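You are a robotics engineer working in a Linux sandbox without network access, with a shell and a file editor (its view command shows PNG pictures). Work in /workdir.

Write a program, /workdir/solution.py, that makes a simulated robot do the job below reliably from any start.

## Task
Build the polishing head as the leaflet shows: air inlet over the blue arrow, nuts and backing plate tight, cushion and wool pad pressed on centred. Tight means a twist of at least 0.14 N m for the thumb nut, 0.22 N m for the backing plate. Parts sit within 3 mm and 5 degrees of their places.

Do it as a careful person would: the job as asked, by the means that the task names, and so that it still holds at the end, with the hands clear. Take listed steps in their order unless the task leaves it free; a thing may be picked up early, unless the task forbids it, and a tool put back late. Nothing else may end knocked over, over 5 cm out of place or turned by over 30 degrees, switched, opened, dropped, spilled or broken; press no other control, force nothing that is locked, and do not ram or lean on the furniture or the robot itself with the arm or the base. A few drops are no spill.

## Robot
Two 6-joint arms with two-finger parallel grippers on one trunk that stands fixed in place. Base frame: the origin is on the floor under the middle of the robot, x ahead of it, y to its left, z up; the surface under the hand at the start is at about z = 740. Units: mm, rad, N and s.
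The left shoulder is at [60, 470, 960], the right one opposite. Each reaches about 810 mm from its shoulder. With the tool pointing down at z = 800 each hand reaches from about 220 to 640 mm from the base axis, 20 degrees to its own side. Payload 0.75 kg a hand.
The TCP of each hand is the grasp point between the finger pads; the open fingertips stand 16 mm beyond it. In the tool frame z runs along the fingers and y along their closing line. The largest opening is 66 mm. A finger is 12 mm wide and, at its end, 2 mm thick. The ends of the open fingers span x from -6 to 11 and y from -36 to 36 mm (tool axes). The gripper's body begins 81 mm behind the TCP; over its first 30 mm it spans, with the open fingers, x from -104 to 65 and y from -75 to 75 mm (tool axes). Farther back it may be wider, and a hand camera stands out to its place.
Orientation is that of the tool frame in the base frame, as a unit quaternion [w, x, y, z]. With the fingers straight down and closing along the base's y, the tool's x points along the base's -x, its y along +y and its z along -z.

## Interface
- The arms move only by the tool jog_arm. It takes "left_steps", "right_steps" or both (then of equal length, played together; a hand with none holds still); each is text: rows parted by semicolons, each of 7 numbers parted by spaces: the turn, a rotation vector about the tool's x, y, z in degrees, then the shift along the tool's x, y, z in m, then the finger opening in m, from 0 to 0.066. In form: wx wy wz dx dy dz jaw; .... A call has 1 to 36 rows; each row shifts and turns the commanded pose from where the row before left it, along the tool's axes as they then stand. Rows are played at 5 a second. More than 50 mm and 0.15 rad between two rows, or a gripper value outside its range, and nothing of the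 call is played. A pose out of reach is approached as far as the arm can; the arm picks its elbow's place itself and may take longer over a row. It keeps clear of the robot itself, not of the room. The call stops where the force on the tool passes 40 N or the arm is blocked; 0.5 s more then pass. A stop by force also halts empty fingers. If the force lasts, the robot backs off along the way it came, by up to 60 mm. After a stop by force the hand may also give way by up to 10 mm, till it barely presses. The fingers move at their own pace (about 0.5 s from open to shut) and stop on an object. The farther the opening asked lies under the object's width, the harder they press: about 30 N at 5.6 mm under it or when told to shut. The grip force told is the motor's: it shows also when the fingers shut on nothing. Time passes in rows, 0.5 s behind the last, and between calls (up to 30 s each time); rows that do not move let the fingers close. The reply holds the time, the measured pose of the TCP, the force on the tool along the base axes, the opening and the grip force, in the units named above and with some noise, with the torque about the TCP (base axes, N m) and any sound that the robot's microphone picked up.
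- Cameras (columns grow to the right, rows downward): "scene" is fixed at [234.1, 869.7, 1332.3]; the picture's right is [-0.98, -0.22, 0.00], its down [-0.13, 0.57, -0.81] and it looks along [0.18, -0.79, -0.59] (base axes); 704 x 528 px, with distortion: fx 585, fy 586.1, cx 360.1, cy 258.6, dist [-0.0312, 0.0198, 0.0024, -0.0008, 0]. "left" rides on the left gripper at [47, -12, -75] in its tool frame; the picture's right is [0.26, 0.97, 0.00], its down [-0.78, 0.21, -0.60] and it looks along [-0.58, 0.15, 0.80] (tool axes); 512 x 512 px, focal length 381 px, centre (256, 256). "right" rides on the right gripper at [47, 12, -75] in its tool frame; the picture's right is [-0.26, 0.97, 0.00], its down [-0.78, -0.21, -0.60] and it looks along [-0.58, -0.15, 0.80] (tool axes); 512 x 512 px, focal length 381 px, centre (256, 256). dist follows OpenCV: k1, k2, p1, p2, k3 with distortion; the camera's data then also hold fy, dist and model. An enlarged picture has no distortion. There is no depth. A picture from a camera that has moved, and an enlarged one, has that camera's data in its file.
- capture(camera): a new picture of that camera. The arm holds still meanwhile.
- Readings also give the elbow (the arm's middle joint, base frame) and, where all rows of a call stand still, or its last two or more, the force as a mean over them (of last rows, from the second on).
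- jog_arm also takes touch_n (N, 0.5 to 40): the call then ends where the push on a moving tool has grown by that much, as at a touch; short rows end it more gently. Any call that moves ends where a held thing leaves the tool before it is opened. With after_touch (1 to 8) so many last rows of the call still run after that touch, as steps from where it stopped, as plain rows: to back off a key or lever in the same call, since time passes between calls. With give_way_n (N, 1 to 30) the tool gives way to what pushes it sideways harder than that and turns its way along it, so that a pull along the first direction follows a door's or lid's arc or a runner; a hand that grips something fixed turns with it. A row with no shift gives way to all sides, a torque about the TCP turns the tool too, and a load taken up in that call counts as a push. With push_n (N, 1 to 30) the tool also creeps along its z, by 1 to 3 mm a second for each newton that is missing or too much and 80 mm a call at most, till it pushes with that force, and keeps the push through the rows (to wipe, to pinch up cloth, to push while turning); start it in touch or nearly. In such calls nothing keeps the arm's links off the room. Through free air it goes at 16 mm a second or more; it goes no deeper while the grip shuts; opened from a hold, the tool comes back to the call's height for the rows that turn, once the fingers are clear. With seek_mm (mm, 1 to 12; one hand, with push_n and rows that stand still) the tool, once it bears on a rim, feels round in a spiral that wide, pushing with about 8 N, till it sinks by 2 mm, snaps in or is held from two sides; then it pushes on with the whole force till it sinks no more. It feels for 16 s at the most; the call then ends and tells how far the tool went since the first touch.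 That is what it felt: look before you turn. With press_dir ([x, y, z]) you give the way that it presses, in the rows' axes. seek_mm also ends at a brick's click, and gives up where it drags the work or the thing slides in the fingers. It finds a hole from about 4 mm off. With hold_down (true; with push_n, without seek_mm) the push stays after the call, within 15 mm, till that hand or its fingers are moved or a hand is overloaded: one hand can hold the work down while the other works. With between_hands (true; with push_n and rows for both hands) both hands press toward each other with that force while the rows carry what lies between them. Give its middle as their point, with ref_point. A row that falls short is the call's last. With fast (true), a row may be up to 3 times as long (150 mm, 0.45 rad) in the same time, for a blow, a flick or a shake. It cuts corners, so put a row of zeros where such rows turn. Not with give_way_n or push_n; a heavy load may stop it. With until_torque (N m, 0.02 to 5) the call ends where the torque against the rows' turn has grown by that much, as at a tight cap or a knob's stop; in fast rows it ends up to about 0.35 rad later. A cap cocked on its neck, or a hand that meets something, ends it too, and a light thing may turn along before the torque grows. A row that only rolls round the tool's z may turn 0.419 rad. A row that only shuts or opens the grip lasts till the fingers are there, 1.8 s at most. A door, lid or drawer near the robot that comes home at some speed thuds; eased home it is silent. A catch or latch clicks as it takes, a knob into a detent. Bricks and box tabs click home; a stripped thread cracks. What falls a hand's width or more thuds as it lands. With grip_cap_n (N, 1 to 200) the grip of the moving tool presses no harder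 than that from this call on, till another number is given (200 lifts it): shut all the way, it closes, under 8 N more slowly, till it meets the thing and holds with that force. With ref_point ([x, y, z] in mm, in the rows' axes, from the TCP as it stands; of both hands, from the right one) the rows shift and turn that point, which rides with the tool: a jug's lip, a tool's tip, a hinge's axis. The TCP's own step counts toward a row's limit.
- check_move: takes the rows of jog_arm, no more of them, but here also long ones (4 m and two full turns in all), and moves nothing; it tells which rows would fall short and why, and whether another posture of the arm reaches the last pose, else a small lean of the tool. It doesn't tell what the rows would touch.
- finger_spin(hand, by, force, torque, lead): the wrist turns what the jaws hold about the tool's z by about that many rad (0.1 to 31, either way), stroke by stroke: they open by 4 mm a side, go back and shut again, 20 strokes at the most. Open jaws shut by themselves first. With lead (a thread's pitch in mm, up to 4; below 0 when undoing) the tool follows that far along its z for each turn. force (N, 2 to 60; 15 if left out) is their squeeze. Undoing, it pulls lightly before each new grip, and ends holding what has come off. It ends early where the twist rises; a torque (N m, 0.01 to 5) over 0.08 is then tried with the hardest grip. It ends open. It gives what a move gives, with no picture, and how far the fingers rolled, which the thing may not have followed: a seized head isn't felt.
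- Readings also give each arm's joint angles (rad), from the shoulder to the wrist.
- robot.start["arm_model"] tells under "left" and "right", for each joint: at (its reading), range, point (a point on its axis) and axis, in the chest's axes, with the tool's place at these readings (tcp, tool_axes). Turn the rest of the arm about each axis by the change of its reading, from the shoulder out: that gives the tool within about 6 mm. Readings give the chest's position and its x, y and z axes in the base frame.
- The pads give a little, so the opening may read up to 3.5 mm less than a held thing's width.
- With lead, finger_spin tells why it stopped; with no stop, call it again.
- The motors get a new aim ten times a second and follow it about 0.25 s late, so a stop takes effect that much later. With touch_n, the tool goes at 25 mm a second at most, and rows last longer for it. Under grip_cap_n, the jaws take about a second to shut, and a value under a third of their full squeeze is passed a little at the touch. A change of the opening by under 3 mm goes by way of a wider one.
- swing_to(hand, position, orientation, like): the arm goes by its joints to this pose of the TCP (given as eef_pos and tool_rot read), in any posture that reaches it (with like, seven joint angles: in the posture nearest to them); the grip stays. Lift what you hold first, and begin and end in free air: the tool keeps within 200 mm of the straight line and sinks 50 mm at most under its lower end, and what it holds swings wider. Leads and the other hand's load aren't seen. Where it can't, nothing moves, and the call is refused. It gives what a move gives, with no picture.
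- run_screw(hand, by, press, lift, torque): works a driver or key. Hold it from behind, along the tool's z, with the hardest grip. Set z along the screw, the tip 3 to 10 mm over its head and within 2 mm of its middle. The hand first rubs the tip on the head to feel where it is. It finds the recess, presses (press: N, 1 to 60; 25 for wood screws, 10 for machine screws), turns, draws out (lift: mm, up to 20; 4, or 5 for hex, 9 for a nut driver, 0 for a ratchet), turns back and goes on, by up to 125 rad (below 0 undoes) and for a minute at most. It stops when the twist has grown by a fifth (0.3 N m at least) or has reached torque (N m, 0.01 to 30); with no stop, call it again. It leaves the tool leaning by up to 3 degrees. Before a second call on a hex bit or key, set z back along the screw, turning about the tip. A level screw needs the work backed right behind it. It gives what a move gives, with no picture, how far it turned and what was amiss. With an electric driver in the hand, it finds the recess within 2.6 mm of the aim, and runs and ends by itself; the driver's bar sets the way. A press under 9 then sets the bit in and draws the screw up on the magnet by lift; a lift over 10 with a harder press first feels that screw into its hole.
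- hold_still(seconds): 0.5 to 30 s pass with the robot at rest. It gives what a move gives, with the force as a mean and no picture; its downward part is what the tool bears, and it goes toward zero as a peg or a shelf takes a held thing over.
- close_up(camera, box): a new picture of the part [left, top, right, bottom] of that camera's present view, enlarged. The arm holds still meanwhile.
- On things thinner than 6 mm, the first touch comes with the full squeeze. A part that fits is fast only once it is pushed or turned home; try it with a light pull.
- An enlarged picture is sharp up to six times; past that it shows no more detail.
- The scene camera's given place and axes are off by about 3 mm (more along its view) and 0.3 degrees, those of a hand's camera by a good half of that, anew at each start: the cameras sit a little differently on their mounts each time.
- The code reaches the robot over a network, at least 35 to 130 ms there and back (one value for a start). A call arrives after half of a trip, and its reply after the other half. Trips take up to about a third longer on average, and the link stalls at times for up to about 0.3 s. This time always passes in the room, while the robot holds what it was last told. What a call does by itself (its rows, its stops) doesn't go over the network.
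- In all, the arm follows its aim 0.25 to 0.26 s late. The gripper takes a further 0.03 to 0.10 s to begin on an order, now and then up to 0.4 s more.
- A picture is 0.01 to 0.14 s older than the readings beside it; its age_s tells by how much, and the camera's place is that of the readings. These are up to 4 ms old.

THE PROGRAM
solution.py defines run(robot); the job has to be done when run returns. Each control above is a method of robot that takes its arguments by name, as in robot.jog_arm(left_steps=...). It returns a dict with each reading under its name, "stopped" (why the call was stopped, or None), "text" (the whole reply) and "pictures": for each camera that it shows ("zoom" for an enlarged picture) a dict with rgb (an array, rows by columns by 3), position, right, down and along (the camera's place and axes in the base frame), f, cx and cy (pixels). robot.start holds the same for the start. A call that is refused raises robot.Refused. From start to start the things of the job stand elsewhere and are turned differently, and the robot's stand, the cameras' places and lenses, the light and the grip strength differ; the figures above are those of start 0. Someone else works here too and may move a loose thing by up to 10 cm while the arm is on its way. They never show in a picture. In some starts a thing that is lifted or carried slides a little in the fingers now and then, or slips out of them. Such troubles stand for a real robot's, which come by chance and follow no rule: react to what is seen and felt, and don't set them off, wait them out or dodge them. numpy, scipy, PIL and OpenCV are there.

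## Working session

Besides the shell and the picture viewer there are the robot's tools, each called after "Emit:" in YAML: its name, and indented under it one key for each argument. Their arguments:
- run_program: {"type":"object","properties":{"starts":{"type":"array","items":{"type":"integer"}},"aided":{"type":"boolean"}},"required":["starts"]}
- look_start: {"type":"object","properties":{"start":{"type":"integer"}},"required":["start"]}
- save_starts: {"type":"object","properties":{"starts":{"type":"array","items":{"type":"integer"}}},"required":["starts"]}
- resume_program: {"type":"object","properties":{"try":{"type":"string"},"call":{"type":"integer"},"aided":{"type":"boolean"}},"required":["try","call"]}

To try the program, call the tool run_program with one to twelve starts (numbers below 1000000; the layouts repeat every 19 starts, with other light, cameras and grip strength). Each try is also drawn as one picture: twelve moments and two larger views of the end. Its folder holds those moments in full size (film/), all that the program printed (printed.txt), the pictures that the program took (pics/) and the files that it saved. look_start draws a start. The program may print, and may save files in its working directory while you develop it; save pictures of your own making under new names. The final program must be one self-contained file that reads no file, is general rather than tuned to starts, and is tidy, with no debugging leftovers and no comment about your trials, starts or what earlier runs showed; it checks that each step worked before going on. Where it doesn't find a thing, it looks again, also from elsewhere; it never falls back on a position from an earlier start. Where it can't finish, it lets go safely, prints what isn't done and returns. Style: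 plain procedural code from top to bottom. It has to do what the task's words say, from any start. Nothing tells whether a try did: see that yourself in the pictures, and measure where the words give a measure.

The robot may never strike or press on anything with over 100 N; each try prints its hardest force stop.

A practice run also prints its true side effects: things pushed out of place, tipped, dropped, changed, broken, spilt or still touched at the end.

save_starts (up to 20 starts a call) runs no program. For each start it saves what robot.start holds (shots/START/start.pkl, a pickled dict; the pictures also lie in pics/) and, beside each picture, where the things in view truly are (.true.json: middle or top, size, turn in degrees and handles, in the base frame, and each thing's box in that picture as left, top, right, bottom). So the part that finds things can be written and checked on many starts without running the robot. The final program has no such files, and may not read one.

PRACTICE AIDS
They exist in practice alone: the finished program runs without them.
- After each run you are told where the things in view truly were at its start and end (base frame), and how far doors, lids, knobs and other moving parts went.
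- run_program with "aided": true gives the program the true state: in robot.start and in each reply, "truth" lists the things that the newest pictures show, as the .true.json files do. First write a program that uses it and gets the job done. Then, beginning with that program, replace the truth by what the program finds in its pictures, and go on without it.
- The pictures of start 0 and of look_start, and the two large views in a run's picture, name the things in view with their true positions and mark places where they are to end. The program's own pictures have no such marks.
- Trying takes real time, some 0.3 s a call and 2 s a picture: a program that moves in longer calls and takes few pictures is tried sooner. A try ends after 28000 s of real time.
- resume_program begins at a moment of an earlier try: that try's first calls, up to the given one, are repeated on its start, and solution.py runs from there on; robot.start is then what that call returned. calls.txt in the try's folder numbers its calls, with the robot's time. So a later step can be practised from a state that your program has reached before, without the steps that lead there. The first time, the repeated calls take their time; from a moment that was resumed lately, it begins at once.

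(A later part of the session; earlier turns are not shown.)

Emit:
run_program:
  starts: [22,35,46,37,38,39,40,42,43,44,45,47]
  aided: true

```text
start 22: the program ran to its end; ended at 2085 s after 1370 calls; force stops 0; side effects: none; picture: runs/038_start22/film.png
truly, at the start (base frame, mm): air motor middle [626.0, 87.0, 788.0], turned 156.0 degrees; clamp flange middle [377.0, 371.0, 749.0], turned 93.0 degrees; splash guard middle [741.0, 380.0, 748.0], turned 34.0 degrees; thumb nut middle [456.0, -220.0, 747.0], turned 58.0 degrees; thumb nut middle [391.0, 292.0, 747.0], turned -108.0 degrees; thumb nut middle [298.0, -46.0, 747.0], turned -2.0 degrees; backing plate middle [608.0, 282.0, 755.0], turned 94.0 degrees; foam cushion middle [522.0, -67.0, 746.0], turned -112.0 degrees; small wool pad middle [538.0, -182.0, 749.0], turned 85.0 degrees; mounting flange middle [490.0, 120.0, 786.0], turned -90.0 degrees
truly, at the end (base frame, mm): air motor middle [482.0, 120.0, 799.0], turned -91.0 degrees; clamp flange middle [485.0, 128.0, 818.0], turned 30.0 degrees; splash guard middle [491.0, 121.0, 837.0], turned 55.0 degrees; thumb nut middle [470.0, 86.0, 822.0], turned -45.0 degrees; thumb nut middle [530.0, 119.0, 822.0], turned 175.0 degrees; thumb nut middle [470.0, 155.0, 822.0], turned 59.0 degrees; backing plate middle [491.0, 120.0, 847.0], turned 53.0 degrees; foam cushion middle [489.0, 121.0, 868.0], turned -118.0 degrees; small wool pad middle [489.0, 120.0, 883.0], turned 63.0 degrees
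Setback: the fingers slipped off the nut
Setback: the fingers slipped off the nut
Setback: the cushion is not where it was
Setback: the pad does not cling
Setback: the pad does not cling
Setback: the pad does not cling
Setback: the pad does not cling
Setback: the pad does not cling
Gave up, as the pad does not cling. Not done: press on the pad.

start 35: the program ran to its end; ended at 2015 s after 1312 calls; force stops 0; side effects: none; picture: runs/038_start35/film.png
truly, at the start (base frame, mm): air motor middle [640.0, 243.0, 788.0], turned -134.0 degrees; clamp flange middle [526.0, 147.0, 749.0], turned -84.0 degrees; splash guard middle [645.0, 99.0, 748.0], turned -122.0 degrees; thumb nut middle [407.0, 49.0, 747.0], turned -70.0 degrees; thumb nut middle [381.0, -287.0, 747.0], turned -37.0 degrees; thumb nut middle [400.0, -171.0, 747.0], turned 105.0 degrees; backing plate middle [502.0, 44.0, 755.0], turned -101.0 degrees; foam cushion middle [491.0, -336.0, 746.0], turned -63.0 degrees; small wool pad middle [508.0, -242.0, 749.0], turned 80.0 degrees; mounting flange middle [490.0, -80.0, 786.0], turned -90.0 degrees
truly, at the end (base frame, mm): air motor middle [482.0, -79.0, 799.0], turned -90.0 degrees; clamp flange middle [501.0, -80.0, 818.0], turned -90.0 degrees; splash guard middle [491.0, -80.0, 837.0], turned -137.0 degrees; thumb nut middle [530.0, -80.0, 822.0], turned -132.0 degrees; thumb nut middle [470.0, -114.0, 822.0], turned -135.0 degrees; thumb nut middle [470.0, -45.0, 822.0], turned 134.0 degrees; backing plate middle [491.0, -79.0, 847.0], turned -125.0 degrees; foam cushion middle [489.0, -81.0, 868.0], turned -50.0 degrees; small wool pad middle [489.0, -81.0, 883.0], turned 106.0 degrees
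Setback: the pad does not cling
Setback: the pad does not cling
Setback: the pad does not cling
Setback: the pad does not cling
Setback: the pad does not cling
Gave up, as the pad does not cling. Not done: press on the pad.

start 46: the program ran to its end; ended at 1861 s after 1114 calls; force stops 0; side effects: none; picture: runs/038_start46/film.png
truly, at the start (base frame, mm): air motor middle [590.0, -59.0, 788.0], turned 145.0 degrees; clamp flange middle [663.0, 388.0, 749.0], turned -121.0 degrees; splash guard middle [345.0, 72.0, 748.0], turned 84.0 degrees; thumb nut middle [484.0, -111.0, 747.0], turned -125.0 degrees; thumb nut middle [493.0, -180.0, 747.0], turned 84.0 degrees; thumb nut middle [628.0, -203.0, 747.0], turned -68.0 degrees; backing plate middle [534.0, 209.0, 755.0], turned 155.0 degrees; foam cushion middle [405.0, -37.0, 746.0], turned -15.0 degrees; small wool pad middle [303.0, -102.0, 749.0], turned 108.0 degrees; mounting flange middle [490.0, 70.0, 786.0], turned -90.0 degrees
truly, at the end (base frame, mm): air motor middle [481.0, 70.0, 799.0], turned -90.0 degrees; clamp flange middle [485.0, 61.0, 818.0], turned 150.0 degrees; splash guard middle [490.0, 71.0, 837.0], turned 94.0 degrees; thumb nut middle [470.0, 105.0, 822.0], turned 133.0 degrees; thumb nut middle [470.0, 36.0, 822.0], turned -162.0 degrees; backing plate middle [490.0, 70.0, 847.0], turned 29.0 degrees; foam cushion middle [490.0, 70.0, 868.0], turned 22.0 degrees; small wool pad middle [490.0, 70.0, 883.0], turned 130.0 degrees
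The polishing head is built.

start 37: the program ran to its end; ended at 1825 s after 1585 calls; force stops 0; side effects: none; picture: runs/038_start37/film.png
truly, at the start (base frame, mm): air motor middle [365.0, 410.0, 788.0], turned -66.0 degrees; clamp flange middle [542.0, 497.0, 749.0], turned 9.0 degrees; splash guard middle [539.0, 304.0, 748.0], turned -7.0 degrees; thumb nut middle [636.0, -93.0, 747.0], turned -114.0 degrees; thumb nut middle [534.0, -106.0, 747.0], turned -135.0 degrees; thumb nut middle [607.0, -223.0, 747.0], turned 63.0 degrees; backing plate middle [484.0, 30.0, 755.0], turned 8.0 degrees; foam cushion middle [375.0, 47.0, 746.0], turned -172.0 degrees; small wool pad middle [531.0, -177.0, 749.0], turned -14.0 degrees; mounting flange middle [490.0, 170.0, 786.0], turned -90.0 degrees; leaflet middle [789.0, 182.0, 873.0], turned -97.0 degrees
truly, at the end (base frame, mm): air motor middle [482.0, 169.0, 799.0], turned -90.0 degrees; clamp flange middle [485.0, 178.0, 818.0], turned 30.0 degrees; splash guard middle [539.0, 304.0, 748.0], turned -7.0 degrees; thumb nut middle [361.0, 155.0, 750.0], turned 2.0 degrees; thumb nut middle [530.0, 170.0, 828.0], turned -99.0 degrees; thumb nut middle [470.0, 204.0, 828.0], turned 131.0 degrees; backing plate middle [484.0, 30.0, 755.0], turned 8.0 degrees; foam cushion middle [375.0, 47.0, 746.0], turned -172.0 degrees; small wool pad middle [531.0, -177.0, 749.0], turned -14.0 degrees; test amplifier middle [555.0, -885.0, 790.0], turned -90.0 degrees
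Setback: the clamp is not where it was
Setback: the left arm was stopped: stopped in row 15 (left hand): the held thing left the tool; the commanded pose is now the measured one
Setback: the left arm was stopped: stopped in row 15 (left hand): the held thing left the tool; the commanded pose is now the measured one
Setback: the nut was not found
Setback: the nut was not found
Setback: the nut was not found
Setback: the nut is not where it was
Setback: the nut is not where it was
Gave up, as the nut is not where it was. Not done: put on the nut, run a nut down, tighten a nut, put on the guard, put on the plate, run the plate down, tighten the plate, press on the cushion, press on the pad.

start 38: the program ran to its end; ended at 1891 s after 1267 calls; force stops 0; side effects: none; picture: runs/038_start38/film.png
truly, at the start (base frame, mm): air motor middle [595.0, 296.0, 788.0], turned -120.0 degrees; clamp flange middle [343.0, 428.0, 749.0], turned -47.0 degrees; splash guard middle [317.0, 284.0, 748.0], turned 69.0 degrees; thumb nut middle [366.0, 161.0, 747.0], turned 175.0 degrees; thumb nut middle [440.0, 11.0, 747.0], turned 155.0 degrees; thumb nut middle [304.0, 158.0, 747.0], turned -136.0 degrees; backing plate middle [477.0, -209.0, 755.0], turned -76.0 degrees; foam cushion middle [590.0, -146.0, 746.0], turned -163.0 degrees; small wool pad middle [538.0, -5.0, 749.0], turned 167.0 degrees; mounting flange middle [490.0, 170.0, 786.0], turned -90.0 degrees; leaflet middle [772.0, 239.0, 873.0], turned -86.0 degrees
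truly, at the end (base frame, mm): air motor middle [482.0, 170.0, 799.0], turned -90.0 degrees; clamp flange middle [501.0, 170.0, 818.0], turned -91.0 degrees; splash guard middle [490.0, 170.0, 837.0], turned 38.0 degrees; thumb nut middle [470.0, 205.0, 822.0], turned -172.0 degrees; thumb nut middle [470.0, 136.0, 822.0], turned 56.0 degrees; thumb nut middle [530.0, 169.0, 822.0], turned -136.0 degrees; backing plate middle [490.0, 170.0, 847.0], turned -36.0 degrees; foam cushion middle [492.0, 169.0, 868.0], turned -154.0 degrees; small wool pad middle [492.0, 169.0, 883.0], turned 136.0 degrees; test amplifier middle [555.0, -885.0, 790.0], turned -90.0 degrees
Setback: the clamp is not where it was
Setback: the pad does not cling
Setback: the pad does not cling
Setback: the pad does not cling
Setback: the pad does not cling
Setback: the pad does not cling
Gave up, as the pad does not cling. Not done: press on the pad.

start 39: the program ran to its end; ended at 2220 s after 1435 calls; force stops 0; side effects: none; picture: runs/038_start39/film.png
truly, at the start (base frame, mm): air motor middle [341.0, 15.0, 788.0], turned 120.0 degrees; clamp flange middle [329.0, 203.0, 749.0], turned -56.0 degrees; splash guard middle [586.0, 220.0, 748.0], turned -94.0 degrees; thumb nut middle [477.0, 124.0, 747.0], turned -136.0 degrees; thumb nut middle [558.0, 68.0, 747.0], turned 41.0 degrees; thumb nut middle [458.0, -391.0, 747.0], turned -45.0 degrees; backing plate middle [485.0, -306.0, 755.0], turned -155.0 degrees; foam cushion middle [263.0, -196.0, 746.0], turned -78.0 degrees; small wool pad middle [620.0, -163.0, 749.0], turned -95.0 degrees; mounting flange middle [490.0, -80.0, 786.0], turned -90.0 degrees; leaflet middle [795.0, -144.0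, 873.0], turned -96.0 degrees
truly, at the end (base frame, mm): air motor middle [481.0, -80.0, 799.0], turned -91.0 degrees; clamp flange middle [500.0, -81.0, 818.0], turned -90.0 degrees; splash guard middle [491.0, -80.0, 837.0], turned -135.0 degrees; thumb nut middle [530.0, -80.0, 822.0], turned -179.0 degrees; thumb nut middle [470.0, -46.0, 822.0], turned 2.0 degrees; thumb nut middle [470.0, -115.0, 822.0], turned -117.0 degrees; backing plate middle [490.0, -80.0, 847.0], turned 151.0 degrees; foam cushion middle [491.0, -79.0, 868.0], turned -167.0 degrees; small wool pad middle [491.0, -79.0, 883.0], turned -84.0 degrees; dome tweeter middle [350.0, 935.0, 756.0], turned -90.0 degrees; screw block middle [545.0, 860.0, 751.0], turned -90.0 degrees
Setback: the fingers slipped off the nut
Setback: the guard is not where it was
Setback: the guard is not where it was
Setback: the pad does not cling
Setback: the pad does not cling
Setback: the pad does not cling
Setback: the pad does not cling
Setback: the pad does not cling
Gave up, as the pad does not cling. Not done: press on the pad.

start 40: the program ran to its end; ended at 1874 s after 1097 calls; force stops 0; side effects: none; picture: runs/038_start40/film.png
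truly, at the start (base frame, mm): air motor middle [491.0, -222.0, 788.0], turned -45.0 degrees; clamp flange middle [638.0, 165.0, 749.0], turned -54.0 degrees; splash guard middle [454.0, 194.0, 748.0], turned -96.0 degrees; thumb nut middle [588.0, -179.0, 747.0], turned -146.0 degrees; thumb nut middle [487.0, 77.0, 747.0], turned -175.0 degrees; thumb nut middle [350.0, -42.0, 747.0], turned 170.0 degrees; backing plate middle [381.0, -124.0, 755.0], turned 25.0 degrees; foam cushion middle [281.0, -135.0, 746.0], turned -95.0 degrees; small wool pad middle [393.0, -380.0, 749.0], turned 90.0 degrees; mounting flange middle [490.0, -80.0, 786.0], turned -90.0 degrees
truly, at the end (base frame, mm): air motor middle [482.0, -80.0, 799.0], turned -90.0 degrees; clamp flange middle [485.0, -89.0, 818.0], turned 150.0 degrees; splash guard middle [490.0, -81.0, 837.0], turned -128.0 degrees; thumb nut middle [470.0, -46.0, 822.0], turned -125.0 degrees; thumb nut middle [530.0, -80.0, 822.0], turned 133.0 degrees; thumb nut middle [470.0, -115.0, 822.0], turned -72.0 degrees; backing plate middle [490.0, -80.0, 847.0], turned 1.0 degrees; foam cushion middle [490.0, -80.0, 868.0], turned -55.0 degrees; small wool pad middle [490.0, -80.0, 883.0], turned 40.0 degrees
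The polishing head is built.

start 42: the program ran to its end; ended at 1929 s after 1334 calls; force stops 0; side effects: none; picture: runs/038_start42/film.png
truly, at the start (base frame, mm): air motor middle [346.0, 194.0, 788.0], turned 13.0 degrees; clamp flange middle [421.0, 434.0, 749.0], turned -58.0 degrees; splash guard middle [611.0, 218.0, 748.0], turned -133.0 degrees; thumb nut middle [381.0, 115.0, 747.0], turned -173.0 degrees; thumb nut middle [567.0, 81.0, 747.0], turned -134.0 degrees; thumb nut middle [431.0, -15.0, 747.0], turned -107.0 degrees; backing plate middle [545.0, 339.0, 755.0], turned -9.0 degrees; foam cushion middle [573.0, 3.0, 746.0], turned 57.0 degrees; small wool pad middle [472.0, -115.0, 749.0], turned 2.0 degrees; mounting flange middle [490.0, 170.0, 786.0], turned -90.0 degrees; leaflet middle [774.0, 162.0, 873.0], turned -91.0 degrees
truly, at the end (base frame, mm): air motor middle [482.0, 170.0, 799.0], turned -91.0 degrees; clamp flange middle [501.0, 169.0, 818.0], turned -90.0 degrees; splash guard middle [491.0, 169.0, 837.0], turned -163.0 degrees; thumb nut middle [470.0, 135.0, 822.0], turned 96.0 degrees; thumb nut middle [470.0, 204.0, 822.0], turned -87.0 degrees; thumb nut middle [530.0, 169.0, 822.0], turned -95.0 degrees; backing plate middle [491.0, 170.0, 847.0], turned -38.0 degrees; foam cushion middle [490.0, 170.0, 868.0], turned -39.0 degrees; small wool pad middle [490.0, 170.0, 883.0], turned 37.0 degrees; test amplifier middle [555.0, -885.0, 790.0], turned -90.0 degrees
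Setback: the fingers slipped off the nut
Setback: the fingers slipped off the nut
Setback: the cushion sits badly
Setback: the pad does not cling
Setback: the pad does not cling
Setback: the pad does not cling
Setback: the pad does not cling
Setback: the pad does not cling
Gave up, as the pad does not cling. Not done: press on the pad.

start 43: the program ran to its end; ended at 2235 s after 1119 calls; force stops 0; side effects: none; picture: runs/038_start43/film.png
truly, at the start (base frame, mm): air motor middle [300.0, 241.0, 788.0], turned 54.0 degrees; clamp flange middle [313.0, 72.0, 749.0], turned -138.0 degrees; splash guard middle [457.0, 356.0, 748.0], turned -54.0 degrees; thumb nut middle [522.0, -140.0, 747.0], turned 135.0 degrees; thumb nut middle [568.0, -79.0, 747.0], turned 174.0 degrees; thumb nut middle [528.0, -93.0, 747.0], turned 30.0 degrees; backing plate middle [590.0, -204.0, 755.0], turned 122.0 degrees; foam cushion middle [480.0, -454.0, 746.0], turned -87.0 degrees; small wool pad middle [380.0, -105.0, 749.0], turned 113.0 degrees; mounting flange middle [490.0, 20.0, 786.0], turned -90.0 degrees
truly, at the end (base frame, mm): air motor middle [482.0, 21.0, 799.0], turned -90.0 degrees; clamp flange middle [500.0, 20.0, 818.0], turned -90.0 degrees; splash guard middle [490.0, 21.0, 837.0], turned -148.0 degrees; thumb nut middle [470.0, 55.0, 822.0], turned -177.0 degrees; thumb nut middle [470.0, -14.0, 822.0], turned 85.0 degrees; thumb nut middle [530.0, 20.0, 822.0], turned -12.0 degrees; backing plate middle [490.0, 21.0, 847.0], turned 154.0 degrees; foam cushion middle [490.0, 21.0, 868.0], turned -120.0 degrees; small wool pad middle [490.0, 21.0, 883.0], turned 123.0 degrees
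The polishing head is built.

start 44: the program ran to its end; ended at 1879 s after 1171 calls; force stops 0; side effects: none; picture: runs/038_start44/film.png
truly, at the start (base frame, mm): air motor middle [602.0, 255.0, 788.0], turned -121.0 degrees; clamp flange middle [454.0, 395.0, 749.0], turned -85.0 degrees; splash guard middle [338.0, 227.0, 748.0], turned 103.0 degrees; thumb nut middle [455.0, -68.0, 747.0], turned 22.0 degrees; thumb nut middle [344.0, 52.0, 747.0], turned -140.0 degrees; thumb nut middle [379.0, -137.0, 747.0], turned 65.0 degrees; backing plate middle [540.0, -252.0, 755.0], turned 19.0 degrees; foam cushion middle [613.0, 9.0, 746.0], turned -7.0 degrees; small wool pad middle [518.0, -167.0, 749.0], turned -76.0 degrees; mounting flange middle [490.0, 120.0, 786.0], turned -90.0 degrees
truly, at the end (base frame, mm): air motor middle [482.0, 120.0, 799.0], turned -90.0 degrees; clamp flange middle [500.0, 119.0, 818.0], turned -91.0 degrees; splash guard middle [490.0, 120.0, 837.0], turned 146.0 degrees; thumb nut middle [470.0, 155.0, 822.0], turned 73.0 degrees; thumb nut middle [470.0, 86.0, 822.0], turned 138.0 degrees; thumb nut middle [530.0, 119.0, 822.0], turned 113.0 degrees; backing plate middle [490.0, 120.0, 847.0], turned 56.0 degrees; foam cushion middle [490.0, 120.0, 868.0], turned 11.0 degrees; small wool pad middle [490.0, 120.0, 883.0], turned -28.0 degrees
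Setback: the cushion is not where it was
The polishing head is built.

start 45: the program ran to its end; ended at 2041 s after 1356 calls; force stops 0; side effects: none; picture: runs/038_start45/film.png
truly, at the start (base frame, mm): air motor middle [440.0, 247.0, 788.0], turned 129.0 degrees; clamp flange middle [457.0, 417.0, 749.0], turned 75.0 degrees; splash guard middle [578.0, 407.0, 748.0], turned 177.0 degrees; thumb nut middle [310.0, 237.0, 747.0], turned 85.0 degrees; thumb nut middle [522.0, -54.0, 747.0], turned -7.0 degrees; thumb nut middle [588.0, -19.0, 747.0], turned 50.0 degrees; backing plate middle [401.0, -34.0, 755.0], turned -35.0 degrees; foam cushion middle [618.0, 55.0, 746.0], turned 177.0 degrees; small wool pad middle [567.0, -179.0, 749.0], turned 89.0 degrees; mounting flange middle [490.0, 120.0, 786.0], turned -90.0 degrees; leaflet middle [787.0, 222.0, 873.0], turned -82.0 degrees
truly, at the end (base frame, mm): air motor middle [482.0, 120.0, 799.0], turned -91.0 degrees; clamp flange middle [486.0, 128.0, 818.0], turned 30.0 degrees; splash guard middle [491.0, 120.0, 837.0], turned -173.0 degrees; thumb nut middle [530.0, 120.0, 822.0], turned 57.0 degrees; thumb nut middle [470.0, 155.0, 822.0], turned 17.0 degrees; thumb nut middle [470.0, 85.0, 822.0], turned -40.0 degrees; backing plate middle [490.0, 120.0, 847.0], turned -42.0 degrees; foam cushion middle [489.0, 121.0, 868.0], turned -124.0 degrees; small wool pad middle [489.0, 121.0, 883.0], turned 148.0 degrees
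Setback: the clamp is not where it was
Setback: the pad does not cling
Setback: the pad does not cling
Setback: the pad does not cling
Setback: the pad does not cling
Setback: the pad does not cling
Gave up, as the pad does not cling. Not done: press on the pad.

start 47: the program ran to its end; ended at 1744 s after 1057 calls; force stops 0; side effects: none; picture: runs/038_start47/film.png
truly, at the start (base frame, mm): air motor middle [415.0, 348.0, 788.0], turned 6.0 degrees; clamp flange middle [609.0, 176.0, 749.0], turned -176.0 degrees; splash guard middle [525.0, 309.0, 748.0], turned -98.0 degrees; thumb nut middle [608.0, 76.0, 747.0], turned 101.0 degrees; thumb nut middle [397.0, -28.0, 747.0], turned -63.0 degrees; thumb nut middle [507.0, 241.0, 747.0], turned -43.0 degrees; backing plate middle [475.0, -18.0, 755.0], turned -83.0 degrees; foam cushion middle [615.0, -127.0, 746.0], turned -58.0 degrees; small wool pad middle [505.0, -224.0, 749.0], turned -53.0 degrees; mounting flange middle [490.0, 120.0, 786.0], turned -90.0 degrees
truly, at the end (base frame, mm): air motor middle [482.0, 120.0, 799.0], turned -90.0 degrees; clamp flange middle [486.0, 110.0, 818.0], turned 150.0 degrees; splash guard middle [491.0, 119.0, 837.0], turned -79.0 degrees; thumb nut middle [470.0, 85.0, 822.0], turned -32.0 degrees; thumb nut middle [471.0, 154.0, 822.0], turned -8.0 degrees; thumb nut middle [530.0, 119.0, 822.0], turned -49.0 degrees; backing plate middle [491.0, 120.0, 847.0], turned -99.0 degrees; foam cushion middle [491.0, 119.0, 868.0], turned 8.0 degrees; small wool pad middle [491.0, 119.0, 883.0], turned -2.0 degrees
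The polishing head is built.
```

```bash
cd /workdir; for s in 35 40; do echo == $s; awk '/press on the cushion/{p=1} p' runs/038_start$s/log.txt | grep -v "reach\|^ *fit\|LEG\|grasp\|width\|pick\|held" | cut -c1-130 | head -62; done
```

```text
== 35
1704 STEP 2 press on the cushion calls 993 cpu 43
1731    low 11 [-0.08 -0.13  1.65 -0.22 -0.19 -0.02] [0.5, -0.1, 1.9]
1732    low 9.5 [ 0.21  0.27  3.04 -0.22 -0.19 -0.02] [1.9, 1.1, 1.4]
1733    low 8.0 [ 0.42  0.71  3.04 -0.08 -0.26 -0.02] [-1.4, -1.9, 1.1]
1733    low 7.5 [-0.22  0.92  3.04 -0.01 -0.12 -0.  ] [-3.9, -4.5, -0.1]
1734    low 7.0 [-0.32  0.81  2.54 -0.02 -0.12  0.1 ] [-5.0, -4.4, -0.2]
1735    low 6.5 [-0.32  0.81  2.04 -0.02 -0.12  0.1 ] [-4.2, -3.4, 0.5]
1736    low 6.0 [ 0.26 -0.07  1.63  0.05  0.03  0.01] [-4.4, -3.4, -1.2]
1736    low 4.5 [ 0.2   0.07  2.55  0.24 -0.15  0.01] [-6.4, -5.1, 0.4]
1737    low 3.0 [ 0.32  0.09  1.75  0.29 -0.25 -0.1 ] [-4.3, -4.0, -0.5]
1737 rest cushion 1.25
1739 open [ 0.4  -0.14  1.64  0.23 -0.15  0.01] [-1.0, -1.2, -0.7]
1743 seated cushion 0.9 [-0.81  0.07  0.36 -0.23 -0.97  0.  ] [([490.0, -80.0, 869.0], -63.0, 0)]
1745    press 12.0 [-1.03  0.33 -1.12 -0.44  0.34 -0.05] [-1.4, -1.0, 0.4]
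1746    press 10.0 [-0.6   0.78 -0.41 -0.24  0.17 -0.16] [-0.5, 0.2, 2.1]
1746    press 8.0 [-0.5   1.08 -0.51 -0.24  0.17 -0.16] [1.5, 1.1, 1.9]
1747    press 6.0 [ 1.53  0.01  2.41 -0.03 -0.27  0.45] [-1.0, -2.3, 1.6]
1748    press 4.0 [ 0.78  0.12  1.4   0.05 -0.12  0.35] [-3.1, -3.2, 1.3]
1749    press 2.0 [ 0.35 -0.08 -0.5   0.04  0.01 -0.01] [-3.7, -3.4, 2.7]
1750 SOUND heard: snap
1750    press 0.0 [-0.5  -1.31 -1.32 -0.03  0.24 -0.15] [-1.7, -1.7, 4.6]
1750    press -2.0 [-1.05 -1.63 -3.13 -0.1   0.46 -0.25] [-0.9, -0.5, 8.1]
1751    press -4.0 [-1.2  -1.5  -5.23 -0.4   0.23 -0.06] [-0.6, -0.8, 12.9]
1752    press -6.0 [-1.34 -1.54 -7.25 -0.58  0.39 -0.03] [-1.5, -0.1, 15.2]
1753    press -8.0 [-1.34 -1.44 -9.25 -0.58  0.4  -0.07] [-0.7, 0.8, 18.7]
1755 STEP 1 press on the pad calls 1043 cpu 45
1783    low 11 [-1.24  0.09  3.26 -0.24 -0.22  0.24] [-2.5, -2.4, -0.2]
1784    low 9.5 [-0.26 -0.03  2.05 -0.01 -0.12  0.  ] [1.4, 0.6, 1.6]
1785    low 8.0 [ 0.18  0.63  2.05  0.17 -0.3   0.  ] [3.0, 2.0, 2.0]
1786    low 6.5 [ 0.37  0.66  1.55  0.28 -0.26  0.01] [-1.8, -0.5, 0.6]
1786    low 6.0 [ 0.22  0.88  3.15  0.36 -0.47  0.  ] [-4.2, -3.2, -0.3]
1787    low 5.5 [-0.61 -0.49  3.94  0.25  0.09  0.13] [2.3, 3.0, 2.2]
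1787 rest pad 1.56
1789 open [-0.48 -0.71  4.15  0.19 -0.06  0.12] [1.7, 1.3, 0.1]
1793 seated pad 0.79 [ 0.81  0.56  1.52  0.44 -0.22 -0.  ] [([490.0, -80.0, 884.0], 93.0, 0)]
1796    press 12.0 [-1.    1.39  0.48  0.02  0.17 -0.11] [3.9, 2.3, 2.0]
1797    press 10.0 [-0.99  1.37 -1.32 -0.02  0.14  0.36] [1.7, 0.2, 0.9]
1798    press 8.0 [ 0.21 -0.2  -3.22 -0.35 -0.22  0.21] [1.0, -0.3, 1.9]
1799    press 6.0 [-0.32 -0.06 -1.02 -0.13 -0.13  0.08] [0.3, 1.8, 3.0]
1799    press 4.0 [ 0.4   0.39  1.18  0.02 -0.2  -0.02] [1.8, 2.1, 1.1]
1800    press 2.0 [ 0.39  0.49  0.18  0.02 -0.2  -0.02] [-1.0, -2.3, 2.3]
1801 SOUND heard: snap
1801    press 0.0 [-0.17  0.39 -0.83  0.06  0.06 -0.12] [-1.0, -1.1, 10.0]
1802 SOUND heard: pop
1802    press -2.0 [-1.23 -0.5  -2.35 -0.27  0.31 -0.16] [1.4, 0.6, 12.4]
1803    press -4.0 [-1.6  -0.99 -4.38 -0.56  0.68  0.09] [-0.6, -1.1, 11.5]
1803    press -6.0 [-1.68 -1.19 -6.38 -0.61  0.55 -0.07] [0.9, 0.6, 13.9]
1804    press -8.0 [-1.69 -1.31 -8.38 -0.66  0.64  0.08] [-2.0, -3.2, 14.2]
1805    press -10.0 [ -1.72  -1.32 -10.29  -0.69   0.76  -0.06] [3.3, 1.1, 18.7]
1808 TROUBLE the pad does not cling
1833    low 11 [-0.99 -0.14  0.96 -0.36  0.1   0.12] [-0.5, 0.1, 0.9]
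1834    low 8 [ 0.38  0.95  3.06 -0.13 -0.18  0.01] [1.9, 1.6, 2.3]
1835    low 7.5 [ 0.74  0.87  4.17 -0.05 -0.39  0.01] [-5.3, -5.0, 0.7]
1836    low 7.0 [ 1.64  0.09  3.87 -0.03 -0.38 -0.25] [-3.3, -2.0, -0.5]
1836    low 6.5 [ 0.02 -0.78  0.86 -0.19  0.05 -0.24] [-4.1, -4.2, -0.4]
1837    low 5.0 [-0.28 -0.78 -0.64 -0.19  0.05 -0.24] [-2.5, -1.6, 1.3]
1838    low 3.5 [-1.11 -0.18 -1.94 -0.07  0.2   0.39] [0.4, -1.4, 1.9]
1838    low 3.0 [-0.1   0.18  0.76  0.09  0.14  0.25] [-4.4, -2.9, -0.3]
1839    low 1.5 [-0.11  0.1  -0.44  0.12  0.15 -0.07] [0.4, 0.2, 0.9]
1840    low 0.0 [-0.31  0.09 -1.35  0.12  0.15 -0.07] [-3.3, -3.9, 0.9]
1840 rest pad 1.35
1842 open [-0.19 -0.14 -1.25  0.01  0.11 -0.08] [1.9, 1.6, 0.4]
== 40
1750 STEP 2 press on the cushion calls 990 cpu 43
1778    low 11 [ 0.02  0.44 -0.1   0.12  0.41 -0.9 ] [-0.8, 0.2, 0.9]
1779    low 8 [ 0.27  0.49  0.08 -0.37  0.2  -0.18] [0.3, 1.0, 2.2]
1780    low 6.5 [-0.28  0.93  1.25 -0.48  0.38  0.18] [2.2, 0.9, 1.3]
1781    low 6.0 [0.72 2.   3.31 0.15 0.02 0.1 ] [-5.7, -4.4, -0.6]
1782    low 5.5 [ 0.95  0.44  2.31 -0.06 -0.07  0.08] [-5.4, -5.9, 0.4]
1782    low 5.0 [ 0.38 -0.06  1.5  -0.11  0.17 -0.27] [-4.4, -3.7, -0.1]
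1783    low 3.5 [-0.34 -0.8  -0.21 -0.25  0.25 -0.32] [-1.7, -2.0, 0.6]
1784    low 3.0 [-0.97  0.   -0.52 -0.13  0.39  0.21] [-0.7, -0.9, 0.2]
1785    low 2.5 [-0.66 -0.21 -0.92 -0.14  0.39  0.31] [-0.1, -1.0, 0.9]
1786    low 2.0 [ 0.07 -0.52 -0.82 -0.28  0.23 -0.07] [2.4, 1.9, 1.1]
1787    low 0.5 [ 0.13 -0.55 -0.14 -0.4   0.32 -0.33] [1.6, 1.0, 1.9]
1787 rest cushion 0.64
1788 open [ 1.89  0.91  1.54  0.2  -0.32 -0.28] [-5.0, -4.5, -0.9]
1792 seated cushion 0.89 [ 0.26  0.6  -0.18 -0.45 -0.16  0.  ] [([490.0, -80.0, 869.0], -55.0, 0)]
1795    press 12.0 [-0.25  0.17 -1.44 -0.33  0.69 -0.07] [2.7, 1.4, 1.2]
1796    press 10.0 [ 0.61  0.42 -1.3  -0.1   0.41 -0.07] [-2.6, -2.5, 0.6]
1797    press 8.0 [ 0.1  -0.34 -1.31 -0.28  0.45  0.28] [0.5, 1.0, 1.7]
1798    press 6.0 [ 0.55 -0.29  0.82 -0.11  0.17 -0.2 ] [-0.3, -0.1, 1.5]
1799    press 4.0 [ 0.32 -0.97  0.28 -0.42  0.29 -0.11] [1.5, 0.9, 2.7]
1800    press 2.0 [ 0.1  -0.06  0.08 -0.33  0.33  0.01] [-0.7, -0.5, 2.4]
1800    press 0.0 [-0.    0.06 -1.81 -0.23  0.36  0.12] [-0.2, 0.4, 4.9]
1801 SOUND heard: snap
1801    press -2.0 [ 0.1  -0.36 -3.12 -0.33  0.33  0.01] [-0.5, -0.1, 5.1]
1802    press -4.0 [-0.16 -0.52 -4.86 -0.56  0.61  0.  ] [-1.7, -0.5, 14.4]
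1803    press -6.0 [-0.36 -0.62 -6.86 -0.55  0.61  0.01] [-7.7, -5.6, 14.6]
1804    press -8.0 [-0.56 -0.93 -8.36 -0.56  0.61  0.01] [-4.6, -4.1, 19.0]
1806 STEP 1 press on the pad calls 1042 cpu 45
1841    low 11 [ 0.33  0.12  2.55 -0.24  0.26 -0.6 ] [4.3, 3.3, 0.7]
1841    low 9.5 [ 0.2  -0.3   1.14 -0.28  0.37 -0.6 ] [1.4, 2.4, 1.6]
1842    low 8.0 [ 0.35  0.1   0.43 -0.48  0.25  0.36] [3.5, 2.3, 0.1]
1843    low 6.5 [-0.17  0.25 -0.46 -0.35  0.31  0.12] [-3.4, -2.6, -0.8]
1844    low 5.0 [-0.6  -0.07 -1.97 -0.39  0.42  0.12] [-0.8, -0.4, 0.6]
1845    low 3.5 [-0.73 -0.21 -1.78 -0.54  0.49  0.11] [1.5, 1.9, 0.8]
1846    low 3.0 [ 0.3   0.39 -0.67 -0.21  0.38 -0.24] [1.0, 0.3, 2.8]
1847    low 1.5 [ 0.24  0.53  0.36 -0.02  0.2  -0.19] [-4.4, -5.6, 0.5]
1847 rest pad 1.14
1848 open [-0.07  0.43  0.44  0.03  0.34 -0.08] [2.6, 2.0, 0.3]
1853 seated pad 0.79 [-0.35  1.08  0.62  0.07 -0.02  0.01] [([490.0, -80.0, 884.0], 40.0, 0)]
1856    press 12.0 [-0.26  0.51 -2.09 -0.51  0.78  0.05] [3.4, 0.7, 1.8]
1857    press 10.0 [-0.15 -0.02 -2.39 -0.62  0.74  0.04] [1.0, 1.3, 0.8]
1858    press 8.0 [ 0.63  0.44 -0.04 -0.35  0.35  0.03] [-2.4, -1.6, 1.2]
1858    press 6.0 [-0.62 -0.51 -0.76 -0.53  0.52  0.03] [1.1, -0.1, 0.8]
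1859    press 4.0 [-0.18  0.13  0.36 -0.34  0.35  0.03] [1.6, 1.3, 2.1]
1860    press 2.0 [-0.61 -0.39 -0.15 -0.39  0.46  0.03] [1.4, 0.2, 2.8]
1861 SOUND heard: snap
1861    press 0.0 [-0.71 -0.59 -0.65 -0.39  0.46  0.03] [4.2, 3.2, 7.9]
1862    press -2.0 [-0.74 -0.61 -2.67 -0.43  0.56  0.03] [-2.3, -1.9, 8.0]
1862    press -4.0 [-0.86 -0.52 -4.58 -0.47  0.67  0.04] [3.1, 2.2, 12.3]
1863    press -6.0 [-0.82 -0.55 -6.58 -0.65  0.48  0.12] [3.0, 2.1, 13.8]
1864    press -8.0 [-0.98 -0.57 -8.6  -0.71  0.71 -0.13] [0.6, 0.8, 17.7]
```

```bash
cd /workdir; for s in 22 35 38 39 42 45 40 43 44 46 47; do echo -n "$s: "; awk '/press on the cushion/{p=1} p' runs/038_start$s/log.txt | grep "SOUND\|rest \|STEP\|TROUBLE\|seated" | sed -e 's/^[0-9]* //' -e 's/SOUND heard://' -e 's/STEP.*/|/' -e 's/TROUBLE the //' -e 's/seated [a-z]* \(....\) *\[\([^]]*\)\].*/S[\2]/' | head -14 | tr '\n' ';' | tr -s ' ' | cut -c1-420; echo; done
```

```text
22: |;cushion is not where it was;rest cushion -0.76;rest cushion 1.01;S[-0.14 -0.02 0.74 -0.32 -0.36 0. ]; snap;|;rest pad 0.18; snap;rest pad -0.12; pop;S[ 0.6 0.47 -1.62 0.74 0.15 0.01];pad does not cling;rest pad 1.68;

35: |;rest cushion 1.25;S[-0.81 0.07 0.36 -0.23 -0.97 0. ]; snap;|;rest pad 1.56;S[ 0.81 0.56 1.52 0.44 -0.22 -0. ]; snap; pop;pad does not cling;rest pad 1.35;S[ 0.22 0.13 1.34 0.4 -0.35 -0.01];pad does not cling;rest pad 1.67;

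38: |;rest cushion -1.67;rest cushion 0.49; snap;S[ 0.21 -0.17 -0.99 -0.59 -0.23 0. ];|; snap, pop;rest pad 1.29;S[ 0.1 0.28 0.88 0.06 -0.4 -0.03];pad does not cling;rest pad 1.09;S[ 0.25 0.28 -0.31 1.06 0.03 -0. ];pad does not cling;rest pad 1.19;

39: |;rest cushion 1.41;S[ 0.07 -0.1 -0.1 0.83 -0.12 0. ]; snap;|; snap, pop;rest pad 0.75;S[ 0.78 -0.04 -0.04 -0.18 -0.29 -0.01];pad does not cling;rest pad 1.2;S[ 0.29 -0.07 0.79 0.1 0.34 -0. ];pad does not cling;rest pad 1.74;S[ 0.67 -0.59 0.57 0.04 0.31 -0.01];

42: |;rest cushion 1.13;S[ 2.28 2.26 -0.32 -0.05 -0.11 -0. ];cushion sits badly;rest cushion 1.0;S[-0.59 0.15 0.51 0.52 -0.77 -0. ]; snap;|;rest pad -0.87;rest pad 1.52;S[ 0.97 -0.07 0.23 -0.23 -0.6 0.01]; snap; pop;pad does not cling;

45: |;rest cushion 0.52;S[ 0.06 0.14 1.04 -0.5 -0.1 -0. ]; snap;|;rest pad -0.52; snap, pop;rest pad -0.07;S[ 0.04 -0.54 1.31 0.84 -0.04 0. ];pad does not cling;rest pad 1.65;S[-0.05 -0.41 1.12 0.41 -0.45 0. ];pad does not cling;rest pad 0.66;

40: |;rest cushion 0.64;S[ 0.26 0.6 -0.18 -0.45 -0.16 0. ]; snap;|;rest pad 1.14;S[-0.35 1.08 0.62 0.07 -0.02 0.01]; snap;

43: |;rest cushion 0.89;S[ 0.58 0.06 1.81 0.47 -0.15 -0. ]; snap;|;rest pad 1.69;S[ 0.86 -0.74 0.36 -0.28 -0.75 0.02]; snap;

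44: |;cushion is not where it was;rest cushion 1.52;S[ 0.82 -0.97 0.39 -0.36 -0.18 0. ]; snap;|;rest pad 0.21;rest pad 1.57;S[ 0.37 -0.67 -0.08 0.88 0.61 0. ]; snap;

46: |;rest cushion 1.32;S[-0.26 -0.97 0.16 -0.16 -0.28 0. ]; snap;|;rest pad 1.01;S[ 0.59 -0.55 1.1 -0.12 -0.32 0.02]; snap;

47: |;rest cushion -0.65;rest cushion 0.99;S[ 0.17 0.38 1.27 -0.6 0.5 -0. ]; snap;|;rest pad 0.08;rest pad 1.12;S[-1.85 0.77 -0.17 -0.18 -0.65 0. ]; snap;
```

```bash
cd /workdir; for s in 22 38 39 42 45; do echo == $s; awk '/press on the pad/{p=1} p' runs/038_start$s/log.txt | grep -v "^ *fit" | grep -m1 -B4 -A3 "pop" | cut -c1-110; awk '/press on the pad/{p=1} p' runs/038_start$s/log.txt | grep " seated" | sed -e 's/.*\] \[(/(/' | tr '\n' ' '; grep "seated cushion" runs/038_start$s/log.txt | tail -1 | sed -e 's/.*\] \[(/cushion (/'; done
```

```text
== 22
1840    low 1.5 [-0.3  -0.12 -0.67 -0.02  0.22  0.02] [-2.7, 2.2, 0.8]
1840 SOUND heard: snap
1840    low 0.0 [-0.09  0.15  0.12  0.2   0.14  0.01] [-0.1, 0.2, -1.1]
1840 rest pad -0.12
1842 SOUND heard: pop
1842 open [ 1.08 -0.55  0.59 -0.14 -0.1   0.12] [-4.5, 3.9, 0.5]
1846 seated pad 0.76 [ 0.6   0.47 -1.62  0.74  0.15  0.01] [([490.0, 120.0, 883.0], 136.0, 0)]
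1849    press 12.0 [-1.05 -0.44  2.19  0.16  0.27 -0.12] [-4.4, 3.3, -0.5]
([490.0, 120.0, 883.0], 136.0, 0)] ([488.0, 121.0, 883.0], 125.0, 0)] ([491.0, 120.0, 884.0], 115.0, 0)] ([491.0, 120.0, 884.0], 84.0, 0)] ([490.0, 120.0, 884.0], 63.0, 0)] cushion ([490.0, 120.0, 869.0], -46.0, 0)]
== 38
1650    low 6.5 [-0.14 -0.2   1.33  0.22  0.23 -0.17] [-0.6, 0.6, 1.9]
1650    low 5.0 [ 0.06 -0.02  1.11  0.26  0.33 -0.16] [0.2, -0.1, 2.2]
1651    low 3.5 [0.16 0.1  0.52 0.02 0.31 0.28] [-0.5, 0.0, 2.0]
1652    low 2.0 [ 0.49 -0.21 -0.07 -0.01  0.2   0.29] [-1.9, 0.2, 2.7]
1653 SOUND heard: snap, pop
1653    low 0.5 [-0.3  -0.05 -0.79  0.1   0.15 -0.16] [-4.1, 2.0, 5.3]
1653 rest pad 1.29
1654 open [ 0.09 -0.03  1.83  0.23 -0.15 -0.46] [-0.8, 0.6, 1.4]
([491.0, 170.0, 883.0], 178.0, 0)] ([490.0, 170.0, 884.0], 178.0, 0)] ([490.0, 170.0, 884.0], 167.0, 0)] ([490.0, 170.0, 884.0], 157.0, 0)] ([490.0, 170.0, 884.0], 136.0, 0)] cushion ([490.0, 170.0, 868.0], -113.0, 0)]
== 39
1987    low 4.0 [ 0.7  -0.3   0.42 -0.44 -0.    0.23] [5.2, 4.7, -0.8]
1988    low 3.5 [ 0.64 -0.19  0.01 -0.34  0.2  -0.03] [1.5, 1.7, -1.0]
1988    low 3.0 [ 0.63 -0.14 -0.59 -0.19  0.26 -0.22] [2.1, 1.9, -1.3]
1989    low 2.5 [-0.17  0.09  0.06 -0.39  0.57 -0.36] [5.8, 4.7, -0.3]
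1990 SOUND heard: snap, pop
1990    low 1.0 [ 0.01  0.17  0.25 -0.29  0.69  0.03] [-1.2, -0.6, 5.8]
1990 rest pad 0.75
1992 open [ 0.16  0.09  0.03 -0.31  0.68  0.14] [0.6, 0.1, 0.4]
([490.0, -81.0, 883.0], -85.0, 0)] ([490.0, -80.0, 884.0], -85.0, 0)] ([490.0, -81.0, 884.0], -85.0, 0)] ([490.0, -80.0, 884.0], -84.0, 0)] ([490.0, -80.0, 884.0], -84.0, 0)] cushion ([490.0, -81.0, 869.0], -168.0, 0)]
== 42
1699    press 2.0 [ 0.09 -0.84  1.47  0.25  0.26 -0.73] [-3.5, 3.2, 0.9]
1700    press 0.0 [-0.09 -0.74 -0.43  0.22  0.15 -0.73] [-7.4, 5.8, 3.7]
1700    press -2.0 [-0.09 -0.67 -2.43  0.11  0.17 -0.73] [-6.9, 4.9, 5.1]
1701    press -4.0 [-0.29 -0.67 -4.33  0.11  0.17 -0.73] [-7.3, 6.4, 10.4]
1702 SOUND heard: pop
1702    press -6.0 [-1.46  0.22 -6.13  0.42  0.45 -0.73] [-6.2, 4.6, 12.3]
1703    press -8.0 [-2.71  1.23 -7.75  0.71  1.08 -0.72] [-0.8, 1.7, 19.0]
1705 TROUBLE the pad does not cling
([491.0, 170.0, 884.0], 53.0, 0)] ([490.0, 170.0, 884.0], 33.0, 0)] ([491.0, 170.0, 884.0], 44.0, 0)] ([491.0, 170.0, 884.0], 35.0, 0)] ([491.0, 170.0, 884.0], 37.0, 0)] cushion ([490.0, 170.0, 869.0], -22.0, 0)]
== 45
1814    low 6.5 [ 0.37  0.32  1.45 -0.07 -0.22  0.13] [-0.5, 0.3, 1.0]
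1814    low 5.0 [-0.88  0.41  0.35 -0.03  0.24  0.11] [1.0, -0.6, 1.8]
1815    low 4.5 [-0.31 -0.14  0.88 -0.22  0.06  0.1 ] [0.5, -0.5, 0.9]
1816    low 3.0 [ 0.18 -0.27  1.   -0.37 -0.15 -0.4 ] [-1.6, 1.9, 0.2]
1817 SOUND heard: snap, pop
1817    low 1.5 [-0.44 -0.14  1.57 -0.16  0.15 -0.29] [3.1, -1.6, 3.2]
1817 rest pad -0.07
1818 open [-0.55 -0.03  1.87 -0.18  0.17 -0.04] [0.5, -0.2, 1.1]
([490.0, 120.0, 884.0], 139.0, 0)] ([490.0, 120.0, 884.0], 148.0, 0)] ([490.0, 120.0, 884.0], 158.0, 0)] ([490.0, 120.0, 884.0], 148.0, 0)] ([490.0, 120.0, 883.0], 148.0, 0)] cushion ([490.0, 120.0, 869.0], -134.0, 0)]
```

```bash
cd /workdir; grep -h "TIGHT\|slipped" runs/038_start{22,35,38,39,40,42}/log.txt | cut -c1-120 | tr -s ' '
```

```text
1110 TIGHT nut idle 0.04 turns 6.62 [ 0.1 0.16 -0.01 0.15 0.28 0.24] False
1155 TIGHT nut idle 0.0 turns 6.01 [0.16 0.1 0.15 0.18 0.26 0.25] False
1221 TIGHT nut idle -0.02 turns 6.37 [0.14 0.22 0.1 0. 0.21 0.22] True
1248 TROUBLE the fingers slipped off the nut
1273 TROUBLE the fingers slipped off the nut
1296 TIGHT nut idle 0.04 turns 7.15 [0. 0.19 0.04 0.09 0.31 0.18] True
1318 TIGHT nut idle 0.0 turns 6.21 [0.04 0.18 0.21 0.22 0.28 0.24] True
1337 TIGHT nut idle -0.02 turns 6.51 [0. 0.17 0.04 0.13 0.3 0.3 ] False
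1602 TIGHT plate idle 0.03 turns 4.12 [0. 0.07 0.13 0.23 0.4 0.54] False
1215 TIGHT nut idle 0.04 turns 6.93 [0.28 0.15 0.07 0.08 0.22 0.1 ] True
1257 TIGHT nut idle -0.02 turns 5.87 [0.21 0.2 0.25 0.17 0.22 0.29] False
1316 TIGHT nut idle -0.02 turns 6.16 [0.13 0.01 0.04 0.19 0.26 0.16] True
1336 TIGHT nut idle 0.04 turns 7.04 [0. 0.07 0.06 0.26 0.15] True
1354 TIGHT nut idle -0.02 turns 6.01 [0. 0.03 0.12 0.18 0.25 0.28] False
1374 TIGHT nut idle -0.02 turns 6.32 [0.21 0.01 0.17 0.32 0.2 0.13] True
1701 TIGHT plate idle -0.1 turns 4.06 [0.17 0.09 0.23 0.3 0.42 0.63] False
992 TIGHT nut idle 0.02 turns 6.37 [0.04 0.1 0.11 0.21 0.27 0.25] False
1042 TIGHT nut idle 0.04 turns 6.04 [ 0.23 0.22 0.2 -0.03 0.27 0.28] False
1090 TIGHT nut idle 0.03 turns 6.09 [0.06 0.15 0.16 0.19 0.26 0.31] False
1111 TIGHT nut idle 0.02 turns 6.54 [0.3 0.18 0.09 0.16 0.32 0.14] True
1134 TIGHT nut idle 0.04 turns 6.23 [0.08 0.07 0.2 0.22 0.28 0.29] False
1153 TIGHT nut idle 0.03 turns 6.18 [0. 0.23 0.24 0.33] False
1486 TIGHT plate idle 0.05 turns 4.1 [0.02 0.02 0.07 0.15 0.33 0.49] False
1257 TROUBLE the fingers slipped off the nut
1280 TIGHT nut idle 0.03 turns 6.87 [0. 0.25 0.23 0.07 0.09 0.34] False
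1318 TIGHT nut idle -0.01 turns 5.96 [0.13 0.17 0.22 0.22 0.24 0.25] False
1366 TIGHT nut idle -0.02 turns 6.02 [0.22 0.22 0.11 0.11 0.3 0.3 ] False
1385 TIGHT nut idle 0.03 turns 6.93 [0. 0.25 0.15] True
1409 TIGHT nut idle -0.01 turns 6.26 [0.23 0.18 0.18 0.04 0.22 0.32] True
1431 TIGHT nut idle -0.02 turns 6.18 [0.15 0.2 0.13 0.05 0.23 0.19] True
1890 TIGHT plate idle 0.05 turns 4.21 [-0.07 -0.01 0.17 0.25 0.41 0.59] False
1177 TIGHT nut idle 0.04 turns 6.73 [ 0.09 0.13 -0.02 0.22 0.28 0.38] False
1231 TIGHT nut idle 0.01 turns 6.09 [0.21 0.06 0.09 0.21 0.29 0.24] False
1289 TIGHT nut idle 0.0 turns 6.1 [0.14 0.13 0.21 0.2 0.26 0.29] False
1311 TIGHT nut idle 0.04 turns 6.87 [0. 0.23 0.08 0.05 0.29 0.27] False
1329 TIGHT nut idle 0.01 turns 6.18 [0. 0.08 0.25 0.26] False
1351 TIGHT nut idle 0.0 turns 6.32 [0.15 0.15 0.11 0.03 0.29 0.21] True
1747 TIGHT plate idle -0.0 turns 4.19 [ 0.03 -0.05 0.1 0.12 0.22 0.49] False
1003 TIGHT nut idle 0.03 turns 6.4 [0.11 0.11 0.1 0.15 0.3 0.15] True
1038 TIGHT nut idle 0.02 turns 5.87 [0.11 0.14 0.18 0.14 0.24 0.24] False
1089 TIGHT nut idle 0.03 turns 6.07 [0.23 0.2 0.06 0.2 0.27 0.29] False
1112 TROUBLE the fingers slipped off the nut
1131 TIGHT nut idle 0.03 turns 6.68 [0. 0.25 0.17] True
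1153 TIGHT nut idle 0.02 turns 6.09 [0.12 0.16 0.17 0.23 0.25 0.26] False
1184 TROUBLE the fingers slipped off the nut
1211 TIGHT nut idle 0.03 turns 6.62 [0.17 0.04 0.25 0.23 0.13 0.27] False
1481 TIGHT plate idle 0.05 turns 4.1 [-0.03 0. 0.08 0.15 0.29 0.51] False
```

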